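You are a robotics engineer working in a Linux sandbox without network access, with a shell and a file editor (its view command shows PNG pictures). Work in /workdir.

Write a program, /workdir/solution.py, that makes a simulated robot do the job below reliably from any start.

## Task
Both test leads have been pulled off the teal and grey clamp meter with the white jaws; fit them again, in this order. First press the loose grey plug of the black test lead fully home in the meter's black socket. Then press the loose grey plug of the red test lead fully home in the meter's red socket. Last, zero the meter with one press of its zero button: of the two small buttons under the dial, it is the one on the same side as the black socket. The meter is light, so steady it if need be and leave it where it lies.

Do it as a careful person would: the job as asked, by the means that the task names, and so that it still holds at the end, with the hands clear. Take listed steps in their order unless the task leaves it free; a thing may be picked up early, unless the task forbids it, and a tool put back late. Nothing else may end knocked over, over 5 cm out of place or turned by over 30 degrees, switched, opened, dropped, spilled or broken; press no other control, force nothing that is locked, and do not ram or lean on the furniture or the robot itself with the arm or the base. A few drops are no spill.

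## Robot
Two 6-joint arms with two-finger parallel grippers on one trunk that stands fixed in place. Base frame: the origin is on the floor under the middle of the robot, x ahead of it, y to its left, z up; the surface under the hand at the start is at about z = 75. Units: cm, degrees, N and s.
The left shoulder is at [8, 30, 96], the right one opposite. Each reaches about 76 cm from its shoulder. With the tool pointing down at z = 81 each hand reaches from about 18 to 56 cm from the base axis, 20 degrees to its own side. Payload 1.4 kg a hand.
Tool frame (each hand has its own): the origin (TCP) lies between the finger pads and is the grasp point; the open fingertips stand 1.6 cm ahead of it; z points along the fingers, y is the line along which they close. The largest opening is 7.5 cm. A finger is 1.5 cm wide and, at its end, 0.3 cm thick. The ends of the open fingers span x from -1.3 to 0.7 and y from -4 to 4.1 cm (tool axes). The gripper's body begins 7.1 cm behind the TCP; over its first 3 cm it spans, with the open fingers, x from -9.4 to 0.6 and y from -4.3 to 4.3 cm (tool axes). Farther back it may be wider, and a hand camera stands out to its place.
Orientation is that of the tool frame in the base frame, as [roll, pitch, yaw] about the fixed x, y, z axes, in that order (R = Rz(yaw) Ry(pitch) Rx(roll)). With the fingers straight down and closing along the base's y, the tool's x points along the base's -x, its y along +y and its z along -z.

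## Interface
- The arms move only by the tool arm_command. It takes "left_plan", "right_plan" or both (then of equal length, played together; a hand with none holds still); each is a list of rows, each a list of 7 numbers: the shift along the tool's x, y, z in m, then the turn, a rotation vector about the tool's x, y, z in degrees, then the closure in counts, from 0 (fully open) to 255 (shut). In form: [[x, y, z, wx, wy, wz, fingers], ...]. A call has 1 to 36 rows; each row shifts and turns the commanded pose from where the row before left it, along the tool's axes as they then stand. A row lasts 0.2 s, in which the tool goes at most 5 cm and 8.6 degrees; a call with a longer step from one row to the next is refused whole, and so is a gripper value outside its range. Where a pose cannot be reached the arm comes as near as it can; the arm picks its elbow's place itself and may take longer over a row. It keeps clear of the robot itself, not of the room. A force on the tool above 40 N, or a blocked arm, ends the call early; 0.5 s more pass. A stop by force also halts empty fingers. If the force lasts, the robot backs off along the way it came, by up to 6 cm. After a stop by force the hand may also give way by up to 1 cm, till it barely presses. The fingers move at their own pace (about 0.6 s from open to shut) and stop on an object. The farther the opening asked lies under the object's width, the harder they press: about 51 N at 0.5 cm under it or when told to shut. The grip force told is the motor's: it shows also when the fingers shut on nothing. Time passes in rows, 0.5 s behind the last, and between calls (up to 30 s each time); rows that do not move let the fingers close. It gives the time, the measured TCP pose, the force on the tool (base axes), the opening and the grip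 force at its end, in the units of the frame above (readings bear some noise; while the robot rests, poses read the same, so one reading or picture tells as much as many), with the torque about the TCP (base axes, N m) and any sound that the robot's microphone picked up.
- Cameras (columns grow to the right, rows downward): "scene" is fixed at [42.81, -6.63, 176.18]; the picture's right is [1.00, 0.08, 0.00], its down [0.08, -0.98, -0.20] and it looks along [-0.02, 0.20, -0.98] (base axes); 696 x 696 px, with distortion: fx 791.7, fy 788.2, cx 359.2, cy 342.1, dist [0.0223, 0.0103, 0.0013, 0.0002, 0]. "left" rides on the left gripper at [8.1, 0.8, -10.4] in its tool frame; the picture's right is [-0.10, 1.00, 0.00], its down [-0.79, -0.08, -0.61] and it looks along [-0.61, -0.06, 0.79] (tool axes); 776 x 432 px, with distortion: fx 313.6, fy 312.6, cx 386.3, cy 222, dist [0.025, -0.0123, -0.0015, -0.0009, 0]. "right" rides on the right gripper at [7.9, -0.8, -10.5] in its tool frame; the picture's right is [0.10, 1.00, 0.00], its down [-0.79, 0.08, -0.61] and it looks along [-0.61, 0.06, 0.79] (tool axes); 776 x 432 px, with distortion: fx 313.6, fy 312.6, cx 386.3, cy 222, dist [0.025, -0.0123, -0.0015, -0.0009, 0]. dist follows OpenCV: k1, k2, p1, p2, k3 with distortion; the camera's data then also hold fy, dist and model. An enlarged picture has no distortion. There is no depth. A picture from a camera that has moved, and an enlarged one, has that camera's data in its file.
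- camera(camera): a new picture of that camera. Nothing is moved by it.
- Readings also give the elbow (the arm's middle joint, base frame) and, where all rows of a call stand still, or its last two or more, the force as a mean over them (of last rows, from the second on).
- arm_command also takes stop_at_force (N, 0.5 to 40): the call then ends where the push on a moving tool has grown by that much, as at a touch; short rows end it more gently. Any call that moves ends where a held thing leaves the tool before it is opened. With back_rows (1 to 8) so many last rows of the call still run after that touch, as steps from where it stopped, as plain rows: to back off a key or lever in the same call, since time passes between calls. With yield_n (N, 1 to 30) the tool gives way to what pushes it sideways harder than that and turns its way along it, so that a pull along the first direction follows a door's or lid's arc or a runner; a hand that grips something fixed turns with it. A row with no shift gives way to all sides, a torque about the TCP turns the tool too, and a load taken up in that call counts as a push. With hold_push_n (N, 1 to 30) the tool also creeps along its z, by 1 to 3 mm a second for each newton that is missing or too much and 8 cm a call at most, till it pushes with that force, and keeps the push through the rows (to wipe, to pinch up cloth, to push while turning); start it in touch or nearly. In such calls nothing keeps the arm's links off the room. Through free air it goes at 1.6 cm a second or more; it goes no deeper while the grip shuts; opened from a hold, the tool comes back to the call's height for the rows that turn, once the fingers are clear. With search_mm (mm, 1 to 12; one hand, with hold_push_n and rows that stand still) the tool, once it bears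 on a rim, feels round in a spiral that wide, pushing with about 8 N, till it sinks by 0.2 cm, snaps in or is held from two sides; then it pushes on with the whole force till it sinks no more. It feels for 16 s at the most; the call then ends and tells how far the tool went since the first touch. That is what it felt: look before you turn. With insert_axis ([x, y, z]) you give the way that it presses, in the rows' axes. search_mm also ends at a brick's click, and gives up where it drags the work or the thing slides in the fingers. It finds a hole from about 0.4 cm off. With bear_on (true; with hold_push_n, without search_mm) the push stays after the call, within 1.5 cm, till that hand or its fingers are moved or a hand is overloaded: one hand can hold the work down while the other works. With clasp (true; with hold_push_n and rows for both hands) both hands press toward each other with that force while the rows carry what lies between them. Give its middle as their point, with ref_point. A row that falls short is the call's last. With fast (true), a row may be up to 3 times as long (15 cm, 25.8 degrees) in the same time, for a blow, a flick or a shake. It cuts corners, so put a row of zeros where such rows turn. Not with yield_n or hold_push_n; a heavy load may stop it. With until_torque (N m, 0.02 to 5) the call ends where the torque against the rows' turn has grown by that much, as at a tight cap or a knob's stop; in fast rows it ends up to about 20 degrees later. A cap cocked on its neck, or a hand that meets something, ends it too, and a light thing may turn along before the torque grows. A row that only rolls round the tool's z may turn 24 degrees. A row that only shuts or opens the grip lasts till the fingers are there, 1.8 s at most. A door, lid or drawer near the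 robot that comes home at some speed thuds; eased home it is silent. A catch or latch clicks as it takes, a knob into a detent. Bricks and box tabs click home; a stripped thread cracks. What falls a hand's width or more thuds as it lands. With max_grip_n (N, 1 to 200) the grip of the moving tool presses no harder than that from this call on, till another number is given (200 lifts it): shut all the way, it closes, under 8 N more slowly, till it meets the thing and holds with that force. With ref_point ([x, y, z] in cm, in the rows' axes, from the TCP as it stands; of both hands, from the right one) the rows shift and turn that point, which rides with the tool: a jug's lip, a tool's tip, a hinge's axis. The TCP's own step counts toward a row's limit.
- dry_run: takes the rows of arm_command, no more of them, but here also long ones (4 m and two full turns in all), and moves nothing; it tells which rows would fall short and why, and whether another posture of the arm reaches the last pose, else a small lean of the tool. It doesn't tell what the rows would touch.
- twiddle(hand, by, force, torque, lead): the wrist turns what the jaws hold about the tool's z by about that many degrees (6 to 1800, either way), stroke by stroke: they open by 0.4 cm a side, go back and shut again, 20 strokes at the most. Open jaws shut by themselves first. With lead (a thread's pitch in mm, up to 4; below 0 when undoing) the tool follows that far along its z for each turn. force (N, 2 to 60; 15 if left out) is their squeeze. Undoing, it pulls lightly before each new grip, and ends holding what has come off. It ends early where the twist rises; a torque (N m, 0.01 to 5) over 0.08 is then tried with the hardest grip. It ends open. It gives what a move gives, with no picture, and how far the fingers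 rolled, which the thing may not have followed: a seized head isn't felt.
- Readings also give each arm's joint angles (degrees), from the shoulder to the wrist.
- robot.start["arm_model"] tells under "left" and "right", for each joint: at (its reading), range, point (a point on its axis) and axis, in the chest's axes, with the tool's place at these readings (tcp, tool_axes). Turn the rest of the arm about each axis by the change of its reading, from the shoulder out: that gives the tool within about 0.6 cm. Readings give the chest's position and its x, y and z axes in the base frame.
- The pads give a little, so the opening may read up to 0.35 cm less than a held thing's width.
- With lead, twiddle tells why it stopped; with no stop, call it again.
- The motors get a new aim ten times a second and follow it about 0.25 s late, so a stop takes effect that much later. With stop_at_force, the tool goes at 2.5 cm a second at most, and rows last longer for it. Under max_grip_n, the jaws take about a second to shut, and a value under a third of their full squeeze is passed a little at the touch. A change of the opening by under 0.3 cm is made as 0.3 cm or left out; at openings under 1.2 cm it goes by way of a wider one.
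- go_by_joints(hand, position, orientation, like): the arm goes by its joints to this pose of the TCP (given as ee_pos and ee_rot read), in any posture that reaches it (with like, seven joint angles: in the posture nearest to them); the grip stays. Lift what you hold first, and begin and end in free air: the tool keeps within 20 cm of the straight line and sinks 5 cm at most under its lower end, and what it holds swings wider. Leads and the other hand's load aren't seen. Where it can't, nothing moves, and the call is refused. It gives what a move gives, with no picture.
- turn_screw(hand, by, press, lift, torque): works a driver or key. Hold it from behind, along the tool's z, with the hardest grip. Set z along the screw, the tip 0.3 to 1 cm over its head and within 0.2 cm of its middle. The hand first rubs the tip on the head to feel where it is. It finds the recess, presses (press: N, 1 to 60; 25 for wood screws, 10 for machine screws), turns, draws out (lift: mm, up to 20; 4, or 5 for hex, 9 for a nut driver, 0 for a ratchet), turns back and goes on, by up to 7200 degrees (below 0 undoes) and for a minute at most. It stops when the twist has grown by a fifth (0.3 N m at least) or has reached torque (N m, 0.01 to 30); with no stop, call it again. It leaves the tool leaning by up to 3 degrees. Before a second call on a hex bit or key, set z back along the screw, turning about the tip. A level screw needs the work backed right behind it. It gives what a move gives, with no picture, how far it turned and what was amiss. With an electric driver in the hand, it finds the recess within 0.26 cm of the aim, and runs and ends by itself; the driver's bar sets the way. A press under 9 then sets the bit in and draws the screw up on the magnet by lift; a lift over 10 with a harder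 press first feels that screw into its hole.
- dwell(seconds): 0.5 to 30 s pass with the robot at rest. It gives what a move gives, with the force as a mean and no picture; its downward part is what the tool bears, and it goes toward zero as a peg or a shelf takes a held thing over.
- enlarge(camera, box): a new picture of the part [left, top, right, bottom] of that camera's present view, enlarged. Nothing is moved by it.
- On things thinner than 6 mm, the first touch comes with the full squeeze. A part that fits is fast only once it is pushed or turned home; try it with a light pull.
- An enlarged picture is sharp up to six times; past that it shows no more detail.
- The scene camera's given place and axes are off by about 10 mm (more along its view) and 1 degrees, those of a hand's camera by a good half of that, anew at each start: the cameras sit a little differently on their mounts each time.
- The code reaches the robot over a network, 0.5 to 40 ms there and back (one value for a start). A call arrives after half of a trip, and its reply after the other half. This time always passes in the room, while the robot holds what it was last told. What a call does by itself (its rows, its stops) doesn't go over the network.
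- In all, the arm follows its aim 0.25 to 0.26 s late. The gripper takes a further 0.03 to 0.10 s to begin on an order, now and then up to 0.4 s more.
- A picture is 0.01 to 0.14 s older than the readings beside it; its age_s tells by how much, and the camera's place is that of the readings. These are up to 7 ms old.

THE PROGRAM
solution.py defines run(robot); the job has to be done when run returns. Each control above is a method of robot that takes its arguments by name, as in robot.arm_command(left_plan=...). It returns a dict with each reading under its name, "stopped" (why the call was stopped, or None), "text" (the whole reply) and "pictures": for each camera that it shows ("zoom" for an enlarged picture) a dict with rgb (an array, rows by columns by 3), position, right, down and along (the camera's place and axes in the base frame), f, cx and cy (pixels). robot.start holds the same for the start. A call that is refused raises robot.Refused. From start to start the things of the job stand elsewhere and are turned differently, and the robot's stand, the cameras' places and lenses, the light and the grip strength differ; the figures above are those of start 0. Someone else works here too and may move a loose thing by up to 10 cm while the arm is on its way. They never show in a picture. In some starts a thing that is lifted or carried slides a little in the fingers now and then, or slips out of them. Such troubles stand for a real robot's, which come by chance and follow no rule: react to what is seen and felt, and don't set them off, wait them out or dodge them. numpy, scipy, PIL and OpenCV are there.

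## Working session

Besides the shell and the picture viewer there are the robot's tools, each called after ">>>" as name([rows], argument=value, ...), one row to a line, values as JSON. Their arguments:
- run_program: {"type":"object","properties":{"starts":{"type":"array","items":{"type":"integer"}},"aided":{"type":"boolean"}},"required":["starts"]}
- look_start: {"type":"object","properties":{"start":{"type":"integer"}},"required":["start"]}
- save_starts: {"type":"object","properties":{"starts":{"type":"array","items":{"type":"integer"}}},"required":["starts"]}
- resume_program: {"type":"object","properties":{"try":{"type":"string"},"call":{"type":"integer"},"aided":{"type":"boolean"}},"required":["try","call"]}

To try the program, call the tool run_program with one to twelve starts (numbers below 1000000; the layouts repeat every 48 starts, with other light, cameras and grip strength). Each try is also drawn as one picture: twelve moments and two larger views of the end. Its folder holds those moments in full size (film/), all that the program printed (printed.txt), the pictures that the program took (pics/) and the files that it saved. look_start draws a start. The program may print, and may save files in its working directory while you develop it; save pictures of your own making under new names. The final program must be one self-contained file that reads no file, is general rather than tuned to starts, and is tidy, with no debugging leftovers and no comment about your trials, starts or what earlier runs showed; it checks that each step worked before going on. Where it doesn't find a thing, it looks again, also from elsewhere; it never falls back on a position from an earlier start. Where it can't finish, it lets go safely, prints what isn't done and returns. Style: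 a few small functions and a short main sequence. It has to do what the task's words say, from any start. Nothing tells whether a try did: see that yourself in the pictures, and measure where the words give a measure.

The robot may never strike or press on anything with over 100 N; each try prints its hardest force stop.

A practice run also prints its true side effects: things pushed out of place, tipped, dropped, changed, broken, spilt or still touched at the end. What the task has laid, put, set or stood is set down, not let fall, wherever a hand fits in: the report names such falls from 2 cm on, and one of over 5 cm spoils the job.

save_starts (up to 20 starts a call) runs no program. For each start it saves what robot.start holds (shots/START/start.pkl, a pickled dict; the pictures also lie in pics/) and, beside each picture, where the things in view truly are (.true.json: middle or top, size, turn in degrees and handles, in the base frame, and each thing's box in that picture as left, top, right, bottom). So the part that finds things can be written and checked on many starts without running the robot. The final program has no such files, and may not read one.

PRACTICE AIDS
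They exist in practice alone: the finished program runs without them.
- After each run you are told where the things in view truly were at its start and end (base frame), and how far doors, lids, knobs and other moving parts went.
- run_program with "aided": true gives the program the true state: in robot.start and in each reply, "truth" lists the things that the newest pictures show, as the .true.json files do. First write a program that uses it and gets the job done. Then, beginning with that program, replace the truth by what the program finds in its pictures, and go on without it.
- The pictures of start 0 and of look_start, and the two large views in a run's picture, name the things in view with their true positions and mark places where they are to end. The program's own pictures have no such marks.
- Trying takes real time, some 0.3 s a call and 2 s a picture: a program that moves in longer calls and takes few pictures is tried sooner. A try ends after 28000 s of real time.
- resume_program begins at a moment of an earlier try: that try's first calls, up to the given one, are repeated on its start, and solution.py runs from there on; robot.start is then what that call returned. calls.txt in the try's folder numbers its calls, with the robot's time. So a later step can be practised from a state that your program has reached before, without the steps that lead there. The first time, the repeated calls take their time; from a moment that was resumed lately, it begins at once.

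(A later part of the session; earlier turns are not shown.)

View /workdir/viz/a.png

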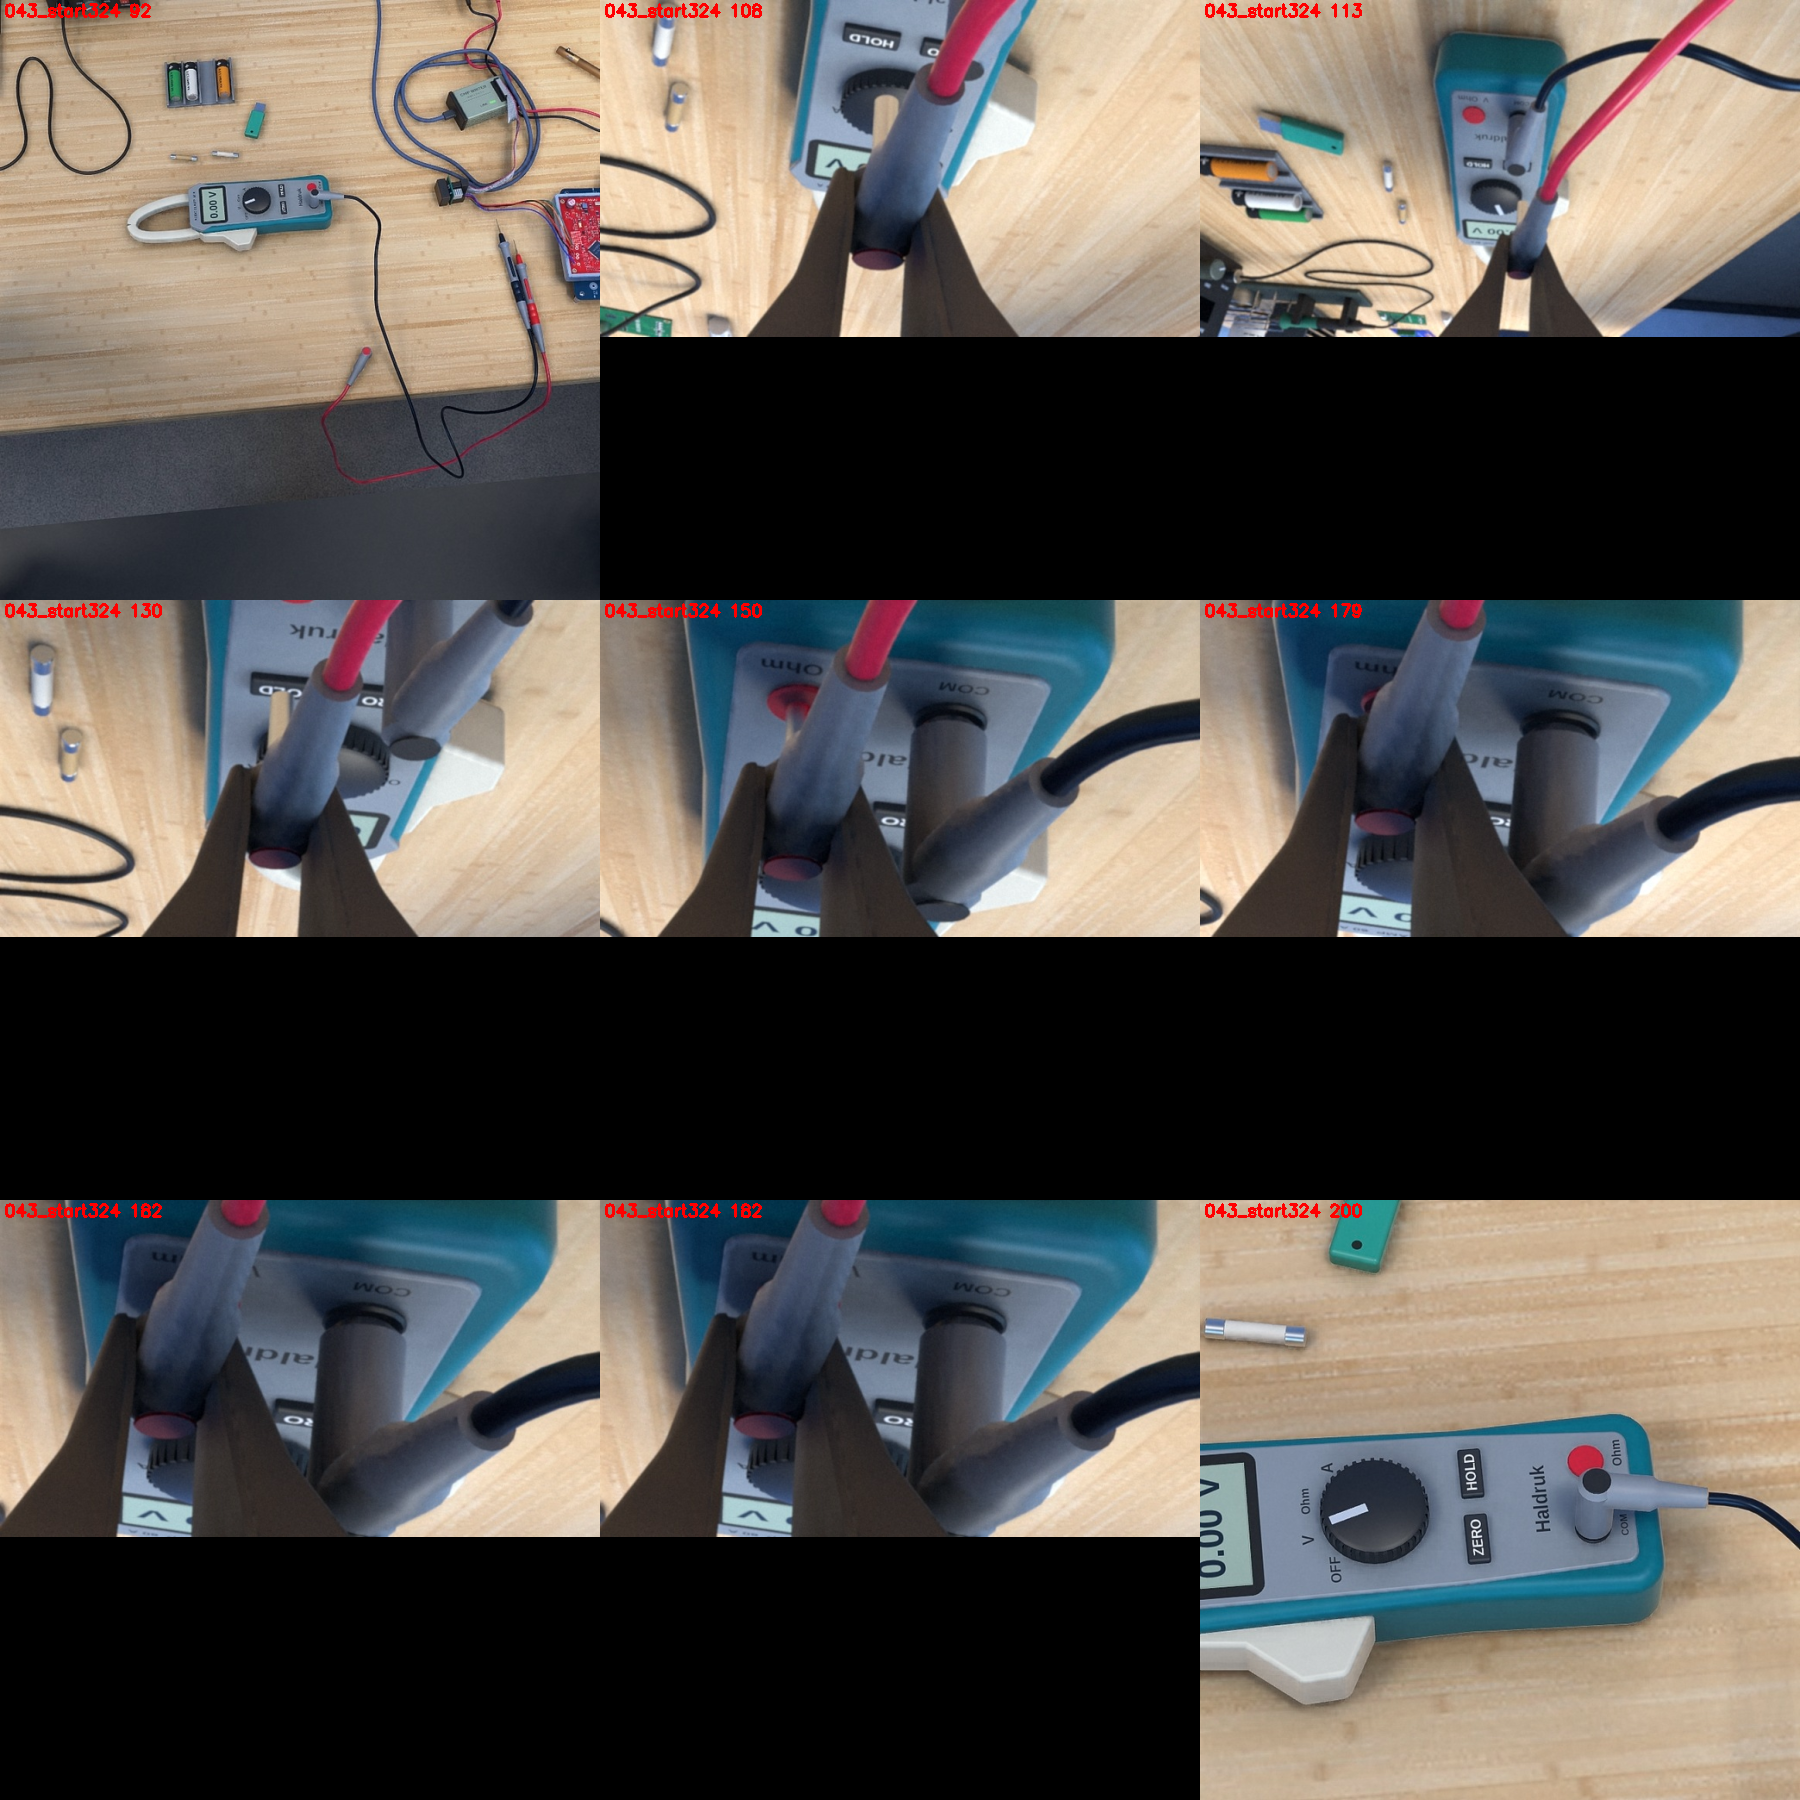

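```bash
cd /workdir; cat dev/p6_job.py
```

```text
# ---------------------------------------------------------------- looking and reaching

class Bench:
    """The cameras, the arms, and what is known, has been done, is being tried, and has failed;
    `meter` is the meter's pose for the scene camera, `meters` that for each arm, and `home` where it has to stay."""

    def __init__(self, robot):
        self.link = Link(robot)
        self.scene, self.arms = Camera(self.link, "scene"), {side: Arm(self.link, side) for side in SHOULDER}
        self.meter = self.home = self.spots = self.plug = self.lead = self.hindrance = self.detour = None
        self.meters, self.seated, self.zeroed, self.hauls, self.trying, self.failed = {}, {}, False, 0, {}, []

    def failures(self, what):
        return sum(name == what for name, _ in self.failed)

    def doubt(self, what, poses):
        """A cost on poses like those that have failed."""
        return sum(8 * ramp(degrees_between(poses, T), 45, 0) for name, T in self.failed if name == what)

    def seated_parts(self):
        return [apply(seat, part) for colour, seat in self.seated.items() for part in PLUGS[colour].values()]

    def solids(self, meter):
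        return meter_solids(meter) + [solid for colour, seat in self.seated.items() for solid in plug_solids(colour, meter @ seat)]

    def set_drift(self, arm, drift):
        """Most of a drift along the bench is the scene camera's error, so it also holds for an arm that has seen nothing yet."""
        arm.drift, other = np.clip(drift, -4, 4), self.arms[OTHER[arm.side]]
        self.meters[arm.side] = frame(self.meter[:3, 3] + arm.drift, arm.lean @ self.meter[:3, :3])
        if arm.drift[:2].any() and not other.drift.any():
            self.set_drift(other, arm.drift * [0.9, 0.7, 0])

    def sight_meter(self, arm):
        """Find the meter with the camera of a hand that hovers over it."""
        target = Target(arm, THE_METER, self.meters[arm.side], self.seated_parts())
        self.set_drift(arm, (target.pose - self.meter)[:3, 3])
        self.meters[arm.side], arm.lean = target.pose, turn(np.degrees(np.cross(self.meter[:3, 2], target.pose[:3, 2])))
        return target

    def park(self, arm):
        """Take an arm out of the way, by a detour if it would sweep the other one."""
        rest, other = tool((25, 45 * arm.outward, 94), 35 * arm.outward, 15), self.arms[OTHER[arm.side]]

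        def cost(via):
            path = np.vstack([route(arm.side, arm.aim, via), route(arm.side, via, rest)])
            gaps = apart(limb(arm.side, path, arm.gap), limb(other.side, other.pose, other.gap))
            return np.maximum(3.5 - gaps, 0).sum() + (0.2 * norm(via - arm.aim) + shortfall(leeway(arm.side, via), 5)) * (norm(via - arm.aim) > 0)

        for goal in min(shifted(arm.aim, block((0, -5), np.array([0, 10, 20]) * arm.outward, (0, 8, 16))), key=cost), rest:
            if norm((arm.aim - goal)[:3, 3]) > 3:
                arm.travel(goal)

    def make_room(self):
        """Where the arms block each other, part them by small shifts."""
        def room(move):
            arm, pose = move
            other = self.arms[OTHER[arm.side]]
            return apart(limb(arm.side, pose, arm.gap), limb(other.side, other.aim, other.gap)) + min(leeway(arm.side, pose), 5) / 3

        for _ in range(4):
            moves = [(arm, pose) for arm in self.arms.values() for pose in shifted(arm.aim, block((-4, 0, 4), (-4, 0, 4), (0.5, 4))) if pose[2, 3] > TABLE + 10]
            for arm, pose in sorted(moves, key=room, reverse=True)[:10]:
                if self.rehearse((arm, between(arm.aim, pose, np.array([0.5, 1])))):
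                    arm.play(steps(arm.aim, pose, 2.0))
                    break

    def use(self, side):
        self.park(self.arms[OTHER[side]])
        return self.arms[side]

    def rehearse(self, *moves):
        """Whether the robot can take its arms, one after the other, along these paths."""
        paths = {side: [arm.aim] for side, arm in self.arms.items()}
        for arm, path in moves:
            paths[arm.side] += list(path[np.linspace(0, len(path) - 1, min(len(path), 11)).astype(int)])
            paths[OTHER[arm.side]] += paths[OTHER[arm.side]][-1:] * min(len(path), 11)
        left, right = (arm.plan(paths[side][1:]) for side, arm in self.arms.items())
        return "short by" not in self.link.call("dry_run", **left, **right)["text"]

    def on_ray(self, pose, height):
        """The scene camera tells distances poorly, so a pose is moved along its ray to a known height."""
        eye = self.scene.told[:3, 3]
        return frame(eye + (pose[:3, 3] - eye) * (height - eye[2]) / (pose[2, 3] - eye[2]), pose[:3, :3])

    def find(self, thing, covers=()):
        """Search with the scene camera, then with the camera of each hand."""
        pose = self.scene.hunt(thing, (31, 55), (-24, 0, 24), 12, covers)
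        if pose is not None and thing is THE_METER:
            return self.on_ray(pose, thing.height)
        if pose is not None:
            on_meter = clearance(balls(self.on_ray(pose, TABLE + 1.5)[None, :3, 3]), meter_solids(self.meter)[:1]) < -0.3
            raised = underside(thing.name, pose) - TABLE - 3.1 * on_meter
            return pose if raised > 4 else self.on_ray(pose, pose[2, 3] - raised)
        for arm in self.arms.values():
            if pose is None:
                arm.travel(tool((30, 24 * arm.outward, 98), -45 * arm.outward, 5))
                pose = arm.hunt(thing, (24, 40, 56), np.array([-8, 8, 24]) * arm.outward, 8, covers)
                self.park(arm)
        return need(pose, f"the {thing.name} {'' if thing is THE_METER else 'plug '}is not to be seen")

    def survey(self):
        """With the hands clear, find the meter and see which plugs sit in it."""
        for arm in self.arms.values():
            if not arm.calibrated:
                arm.calibrate()
            self.park(arm)
        meter = None if self.meter is None else self.scene.recognise(THE_METER, self.meter, 4.5)
        self.meter = self.find(THE_METER) if meter is None else self.on_ray(meter, THE_METER.height)
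        for arm in self.arms.values():
            self.set_drift(arm, arm.drift)
        if "pop" in self.link.sounds and self.seated:
            for colour in [colour for colour in self.seated if not self.shows_seated(colour)] or list(self.seated)[-1:]:
                del self.seated[colour]
        self.link.sounds = ""

    def note_home(self):
        """Where the meter lies just before anything is touched is where it has to stay."""
        if self.home is None:
            meter = self.scene.recognise(THE_METER, self.meter, 11)
            self.home = self.meter if meter is None else self.on_ray(meter, THE_METER.height)

    def strayed(self):
        meter, home = self.meter, self.meter if self.home is None else self.home
        return meter is not None and bool(norm(apply(meter - home, 9.8 * X)[:2]) > 3.7 or degrees_between(level(meter), level(home)) > 22)

    def shows_seated(self, colour):
        seat = self.meter @ self.seated[colour]
        plug = self.scene.follow(THE_PLUG[colour], seat)
        return plug is not None and norm((self.on_ray(plug, seat[2, 3]) - seat)[:3, 3]) < 0.5

    def find_plug(self, colour):
        self.plug = plug = self.find(THE_PLUG[colour], [apply(self.meter, part) for part in (JAWS, *self.seated_parts())])
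        self.spots = bare_spots(self.scene.look(block((22, 62), (-32, 32), (TABLE,)), 0))
        lead = read_lead(self.scene.look(plug[None, :3, 3], 24), colour, plug, self.meter)
        self.lead = lead if lacking(colour, lead) > 3 + 10 * self.failures(colour + " draw") else drawn(colour, lead)
        self.look_ahead(colour)
        return plug, self.lead

    def look_ahead(self, colour):
        self.hindrance = hindrance(self, colour, self.lead)
        self.detour = detour_cost(self, colour, self.lead)


def check_hold(arm):
    """Make sure that the plug is still in the fingers and, unless they hide it, see whether it has shifted there since it was taken."""
    need(arm.gap > 0.25, "the plug has left the fingers")
    model, guess, taken = plug_model(arm.colour, shaded=True), arm.pose @ arm.held, arm.pose @ arm.taken
    view = arm.look(apply(guess, THE_PLUG[arm.colour].corners), 1.0)
    pose, share, count = best_fit(view, model, [guess], REACHES[2:], slack=(0.08, 0.05, 0.08, 0.6, 0.8, 2), prior=taken)
    for least, slip, swing in (0.7, 0.4, 0), (0.5, 0.8, 18):
        if share < least or norm((pose - taken)[:3, 3]) > 0.25 and not swing:
            starts = [*pose @ frame(slip * np.array([X, -X, Z, -Z])), *pose @ frame(R=turn(np.unique(swing * np.array([Y, -Y, Z, -Z]), axis=0)))]
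            other = best_fit(view, model, starts, REACHES[1:], slack=(slip, 0.1, slip, 2, 4 + swing / 3, 5 + swing / 3), prior=taken)
            if other[1] > (0.6 if norm((other[0] - guess)[:3, 3]) < 1.3 else 0.8) and other[1] * other[2] > 1.15 * share * count:
                pose, share, count = other
                arm.taken = inv(arm.pose) @ pose
    need(share > 0.2 or sum(len(points) for points, *_ in model(view, guess)) < 50, "the plug has turned in the fingers")
    if share > 0.5:
        arm.held = inv(arm.pose) @ pose


class Target:
    """A thing that one hand's camera keeps in sight; riders are parts that go with it and hide some of it."""

    def __init__(self, arm, thing, guess, riders=(), turns=()):
        self.arm, self.thing, self.pose, self.riders, self.keeps_twist = arm, thing, guess, riders, False
        pose = arm.recognise(thing, guess, 6, self.load(), riders, turns)
        if pose is None and thing is THE_METER:
            arm.travel(hover(arm.side, hover(arm.side, arm.aim, 3), 3))
            pose = arm.hunt(thing, guess[0, 3] + np.array([-6, 6]), guess[1, 3] + np.array([-6, 6]), 6, self.load(), riders)
        elif pose is None:
            arm.travel(arm.aim @ frame((-1, 0, -3)))
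            pose = arm.recognise(thing, guess, 6, (), riders, turns)
        if pose is None:
            arm.drift = arm.drift / 2
        self.update(pose)

    def load(self):
        return [apply(self.arm.pose @ self.arm.held, part) for part in PLUGS[self.arm.colour].values()] if self.arm.colour else []

    def update(self, pose):
        need(pose, f"the {'meter' if self.thing is THE_METER else 'plug'} is not where it was")
        self.pose = pose @ frame(R=spin(self.keeps_twist * bearing(pose[:3, :3].T @ self.pose[:3, 0]), Z))

    def follow(self):
        if self.arm.colour:
            check_hold(self.arm)
        self.update(self.arm.follow(self.thing, self.pose, self.load(), self.riders))


def close_in(target, place, way, stages):
    """Bring the tool along way toward place(), both in the target's frame, correcting by sight at each stage's distance to its tolerance;
    gives the spot that the fingertips are then to go to."""
    arm, lag = target.arm, None
    for distance, tolerance in stages:
        for attempt in range(10):
            goal, direction = target.pose @ frame(-distance * way) @ place(), target.pose[:3, :3] @ way
            miss = apply(goal, TIP) - apply(arm.pose, TIP)
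            ahead, aside, askew = miss @ direction, norm(np.cross(miss, direction)), degrees_between(goal, arm.pose)
            need(askew < 40, "the target has turned")
            need(leeway(arm.side, goal) > -4, "the target is out of reach")
            if lag is None or ahead + distance < 0.75 * stages[-1][0] - 0.2 or aside > 0.6 or askew > 4 + attempt / 2:
                arm.settle(shifted(goal, min(distance - 1.8, 0) * direction), direction)
                lag = (arm.aim - arm.pose)[:3, 3] @ direction
            elif ahead > 0.4 or aside > tolerance * (1 + attempt / 8):
                arm.nudge(miss - min(ahead, 0) * direction)
                need((arm.aim - arm.pose)[:3, 3] @ direction < lag + 1.8, "something is in the hand's way")
            else:
                break
            target.follow()
        else:
            raise Trouble("the hand does not come to its place")
    return apply(goal, TIP) + distance * direction


# ---------------------------------------------------------------- the steps of the job

ROUNDS, PATIENCE = 30, 1200  # no step is begun after so many attempts or seconds


def reach_for(bench, colour, plug, lead):
    """Bring a hand over the plug, choosing the grasp anew from what its camera shows."""
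    sides = [choose_puller(bench, colour, plug, lead)] if lacking(colour, lead) > 0 else list(SHOULDER)
    plugs, targets, arm = {side: shifted(plug, bench.arms[side].drift) for side in sides}, {}, None

    def effort(grasp):
        return grasp.cost + (degrees_between(plugs[grasp.side] @ grasp.tool, arm.pose) / 50 if arm is bench.arms[grasp.side] else 4)

    for _ in range(5):
        grasp = need(min(grasps(bench, colour, plugs, lead), key=effort, default=None), "no hand can take the plug")
        side, bench.trying = grasp.side, {colour + grasp.side: grasp.tool}
        if arm is bench.arms[side] and degrees_between(plugs[side] @ grasp.tool, arm.pose) < 25:
            return targets[side], grasp
        arm = bench.use(side)
        arm.opening = grasp.opening
        arm.travel(hover(side, plugs[side] @ grasp.tool))
        targets[side] = Target(arm, THE_PLUG[colour], plugs[side], turns=RESTING)
        seen = targets[side].pose
        if abs(seen[2, 3] - plug[2, 3]) > 2.5:
            plug = bench.on_ray(plug, seen[2, 3] - arm.drift[2])
        bench.set_drift(arm, (seen - plug)[:3, 3])
        bench.look_ahead(colour)
        plugs = {name: targets[name].pose if name in targets else frame(plug[:3, 3] + bench.arms[name].drift, seen[:3, :3]) for name in sides}
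    raise Trouble("the plug looks different from every side")


def take(target, grasp):
    """Close in on a plug and shut the fingers on it."""
    arm, by_barrel = target.arm, grasp.sequel == "seat"
    arm.opening, target.keeps_twist = grasp.opening, by_barrel
    arm.advance(close_in(target, lambda: grasp.tool, grasp.way, [(2.3, 0.15)]), 0 if by_barrel else 0.2)
    planned = inv(grasp.shut)
    seen = planned @ grasp.tool @ inv(arm.pose) @ target.pose
    arm.grip(0)
    for _ in range(2):
        if by_barrel and arm.gap > 1.08:
            arm.grip(arm.gap + 0.5)
            arm.grip(0)
    need(0.8 < arm.gap <= 1.08 if by_barrel else 0.3 < arm.gap < 1.6, "the fingers did not shut on the plug alone")
    pitch = spin(turn_of(seen[:3, :3] @ planned[:3, :3].T)[1], Y)
    arm.held = arm.taken = frame(planned[:3, 3] + (seen - planned)[:3, 3] * [1, 0, 1], pitch @ planned[:3, :3])
    arm.colour = target.thing.name


def hold_meter(bench, arm, hold):
    arm.opening, bench.trying["hold"] = 7.5, hold
    arm.travel(hover(arm.side, bench.meters[arm.side] @ hold, HOVER + 1))
    arm.advance(close_in(bench.sight_meter(arm), lambda: hold, -Z, [(3.2, 0.25)]), 0)
    arm.grip(0)
    need(arm.gap > 3, "the fingers did not shut on the meter")


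def put_back(bench):
    """Slide the meter back if the stiff leads have dragged it off."""
    bench.hauls += 1
    arm = bench.use(min(SHOULDER, key=lambda side: choose_haul(bench, side)[0]))
    cost, hold, goal = choose_haul(bench, arm.side)
    need(cost < HOPELESS, "no hand can take hold of the meter")
    hold_meter(bench, arm, hold)
    arm.play(steps(arm.aim, shifted(goal, arm.drift) @ inv(shifted(level(bench.meter), arm.drift)) @ arm.aim, 0.7, 2.5))
    arm.release()


def draw_lead(bench, arm, plug, lead):
    """Draw more of a pinned lead out from under the meter, if the other hand has room to steady the meter."""
    helper, drift = bench.arms[OTHER[arm.side]], (arm.aim @ arm.held - plug)[:3, 3]
    helper.opening = 7.5

    def clear(hold, wait, shift):
        wait, hold = shifted(wait, drift), bench.meter @ hold
        hold = shifted(hold, 2 * unit((wait - hold)[:3, 3]))
        return bench.rehearse((arm, wait[None]), (helper, route(helper.side, helper.aim, shifted(hold, HOVER * Z))),
                              (helper, hold[None]), (arm, between(wait, shift @ wait, np.linspace(0, 1, 5))))

    cost, hold, wait, shift = choose_pull(bench, arm.side, arm.colour, arm.held, plug, lead, clear)
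    if cost < HOPELESS:
        bench.trying[arm.colour + " draw"] = hold
        arm.play(steps(arm.aim, shifted(wait, drift), 1.0, 4))
        hold_meter(bench, helper, hold)
        arm.slide(shift[:3, 3], 0.7)
        arm.slide(-2 * unit(shift[:3, 3]))
        helper.release()
        bench.park(helper)
    else:
        arm.rise(3 * Z)
    bench.lead = drawn(arm.colour, lead)


def hand_over(bench, giver, lead, straight):
    """Hold the plug up by its tail, and take it by its barrel with the other hand; gives that hand and its heading for a straight lead."""
    taker = bench.arms[OTHER[giver.side]]
    taker.opening = 2.2

    def clear(plug, grasp):
        way_in = route(taker.side, taker.aim, plug @ stand_off(grasp))
        return apart(limb(taker.side, way_in, 2.2), limb(giver.side, plug @ inv(giver.held), 0.7)).min() > 4 and bench.rehearse(
            (giver, route(giver.side, giver.aim, plug @ inv(giver.held))), (taker, way_in), (taker, plug @ frame(np.outer((4, 0, -1), Z)) @ grasp))

    cost, plug, grasp = choose_meeting(bench, giver.side, giver.colour, giver.held, lead, straight, clear)
    need(cost < HOPELESS, "the hands cannot meet")
    bench.trying["meeting"] = plug
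    giver.travel(plug @ inv(giver.held), 3.0)
    check_hold(giver)
    plug = giver.pose @ giver.held
    taker.travel(plug @ stand_off(grasp), 2.5)
    target = Target(taker, THE_PLUG[giver.colour], plug, [apply(inv(giver.held), part) for part in finger_parts(giver.gap).values()])
    bench.set_drift(taker, giver.drift + (target.pose - plug)[:3, 3])
    take(target, Grasp(0, taker.side, 2.2, grasp, grasp, -Z, "seat"))
    giver.way, taker.way, straight = giver.pose[:3, 2], None, turned_with(straight, giver.pose, plug, grasp)
    giver.release()
    bench.park(giver)
    return taker, straight


def carry(bench, arm, lead, straight):
    """Bring the held plug over its socket, choosing its turn anew from what the camera shows, and a slight slant if that helps
    the arm to reach; gives the meter in sight and the seat."""
    meter, slants = None, np.array([0, -4, 4])
    for _ in range(5):
        check_hold(arm)
        costs = seat_costs(bench, arm.side, arm.colour, arm.held @ frame(R=spin(slants, Y)), lead, np.array([straight]))
        seats = SEATS[arm.colour] @ frame(R=spin(-slants, Y))[:, None]
        turning = degrees_between(meter.pose @ seats, arm.pose @ arm.held) if meter else 0
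        cost, seat = cheapest(costs + 0.9 * abs(slants)[:, None] + np.minimum(turning / 8, 12), seats)
        need(cost < min(HOPELESS, bench.detour + 30), "the socket is out of reach with this grasp")
        over = hover(arm.side, bench.meters[arm.side] @ seat @ inv(arm.held), 4.5 + 2 * len(bench.seated))
        if meter and degrees_between(over, arm.pose) < 25 and norm((over - arm.pose)[:3, 3]) < 5.5:
            return meter, seat
        arm.travel(over, 3.0)
        meter = bench.sight_meter(arm)
        bench.look_ahead(arm.colour)
    raise Trouble("the meter does not stay in its place")


def push_in(meter, seat):
    """Line the plug up with its socket and push, a few times over. The camera tells poorly how near the plug is,
    so it is pushed if it shows in line with the socket; one that misses comes to rest on the face, which tells the camera's error."""
    arm, error = meter.arm, 0.09
    sight = unit((seat @ inv(arm.held) @ arm.mount @ arm.lens - seat)[:3, 3])

    def place():
        pose = shifted(seat, error * sight) @ inv(arm.held)
        need(clearance(hand(pose, 1), meter_solids(np.eye(4))) > -0.3, "the plug has turned so that the hand would touch the meter")
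        return pose

    for _ in range(3):
        arm.advance(close_in(meter, place, -Z, [(1.8, 0.4), (0.65, 0.12)]), 0.5)
        for force, tolerance in (17, 0.27), (22, 0.16), (26, 0.16):
            meter.follow()
            base = (inv(meter.pose) @ arm.pose @ arm.held)[:3, 3]
            if norm(np.cross(base - seat[:3, 3] - 0.12 * Z, sight)) > tolerance:
                break
            arm.press(arm.held[:3, 3], force)
        error = np.clip(base[2] / sight[2], -0.5, 0.5) if base[2] < (0.3 if force == 26 else 0.2) else 0.1 - error
        arm.slide(2 * Z, 0.5)


def insert(bench, meter, seat):
    """True once the held plug has snapped home."""
    arm = meter.arm
    try:
        need(arm.until("snap", lambda: push_in(meter, seat)), "it does not snap home")
    except Trouble as trouble:
        print(f"Lifting the plug again: {trouble}.")
        bench.failed.append((arm.colour + " seat", seat))
        arm.rise(HOVER * Z)
        return False
    bench.seated[arm.colour] = level(seat)
    arm.release()
    return True


def fit_plug(bench, colour):
    plug, lead = bench.find_plug(colour)
    target, grasp = reach_for(bench, colour, plug, lead)
    bench.note_home()
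    take(target, grasp)
    arm, lift = target.arm, first_lift(target.pose, lead)
    straight = heading_of(arm.pose) + lead.ease
    arm.rise(lift)
    check_hold(arm)
    if lacking(colour, lead) > 0:
        draw_lead(bench, arm, frame(plug[:3, 3] + lift, (arm.pose @ arm.held)[:3, :3]), lead)
    else:
        arm.rise(1.4 * lift + inland(bench, plug[:3, 3] + 2.4 * lift) * X)
    need(grasp.sequel != "lay down", "the plug has to be put down and taken anew")
    if grasp.sequel == "hand over":
        arm, straight = hand_over(bench, arm, lead, straight)
    start = arm.aim
    need(any(insert(bench, *carry(bench, arm, lead, straight)) for _ in range(2)), "the plug is not in yet")
    arm.withdraw(start)


def zero_meter(bench):
    arm, meter = bench.use(min(SHOULDER, key=lambda side: choose_press(bench, side)[0])), None
    arm.opening, aside = 0, button_shifts(bench.scene.look(apply(bench.meter, ZERO[None]), 3), bench.meter)[bench.failures("press") % 3]
    for _ in range(3):
        cost, press = choose_press(bench, arm.side)
        need(cost < HOPELESS, "the zero button is out of reach")
        bench.trying["press"] = press
        if meter is None or degrees_between(meter.pose @ press, arm.pose) > 20:
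            arm.travel(hover(arm.side, bench.meters[arm.side] @ press))
            meter = bench.sight_meter(arm)
    dip = levers(arm.side, meter.pose @ press, TIP)[1] @ meter.pose[:3, :3]
    start = shifted(press, aside * Y + 0.9 * (dip / dip[2] - Z))
    bench.zeroed = arm.until("click", lambda: (close_in(meter, lambda: start, -Z, [(3.5, 0.5), (1.15, 0.2)]), arm.tap()))
    arm.flinch()
    need(bench.zeroed, "the zero button does not click")


def lay_down(bench, arm):
    """Stand the held plug on the bench, lowering it until it is borne."""
    rest, height = choose_rest(bench, arm), min(7, bench.lead.free / 3)
    bench.failed.append((arm.colour + " rest", rest))
    arm.rise(max(0.5, rest[2, 3] + height - arm.pose[2, 3]) * Z)
    arm.travel(shifted(rest, height * Z), 3.0)
    arm.settle(rest, -Z)
    for _ in range(8):
        height = arm.pose[2, 3]
        arm.nudge(-0.6 * Z)
        if height - arm.pose[2, 3] < 0.25:
            return


def let_go(bench):
    """Leave both hands empty and clear of the work."""
    for arm in sorted(bench.arms.values(), key=lambda arm: arm.colour is not None):
        for step in (lambda: arm.colour and arm.gap > 0.25 and lay_down(bench, arm), arm.release, lambda: arm.opening < 7.5 and arm.grip(7.5), lambda: bench.park(arm)):
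            for _ in range(3):
                try:
                    if "other arm" in arm.reply["text"]:
                        bench.make_room()
                    step()
                    break
                except Trouble as trouble:
                    print(f"While letting go, {trouble}.")


def still_to_do(bench):
    """What is left to do, in order: each step's name and its function."""
    steps_left = [("slide the meter back", put_back)] * bench.strayed()
    steps_left += [(f"fit the {colour} plug", partial(fit_plug, colour=colour)) for colour in PLUGS if colour not in bench.seated]
    return steps_left + [("zero the meter", zero_meter)] * (not bench.zeroed)


def run(robot):
    bench = Bench(robot)
    for _ in range(ROUNDS):
        try:
            bench.survey()
            todo = [step for _, step in still_to_do(bench) if step is not put_back or bench.hauls < 5]
            if not todo:
                break
            todo[0](bench)
        except Trouble as trouble:
            print(f"Starting this step again: {trouble}.")
            bench.failed += bench.trying.items()
        bench.trying = {}
        let_go(bench)
        if bench.link.time > PATIENCE:
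            break
    if still_to_do(bench):
        print("Not done: " + ", ".join(name for name, _ in still_to_do(bench)) + ".")
```

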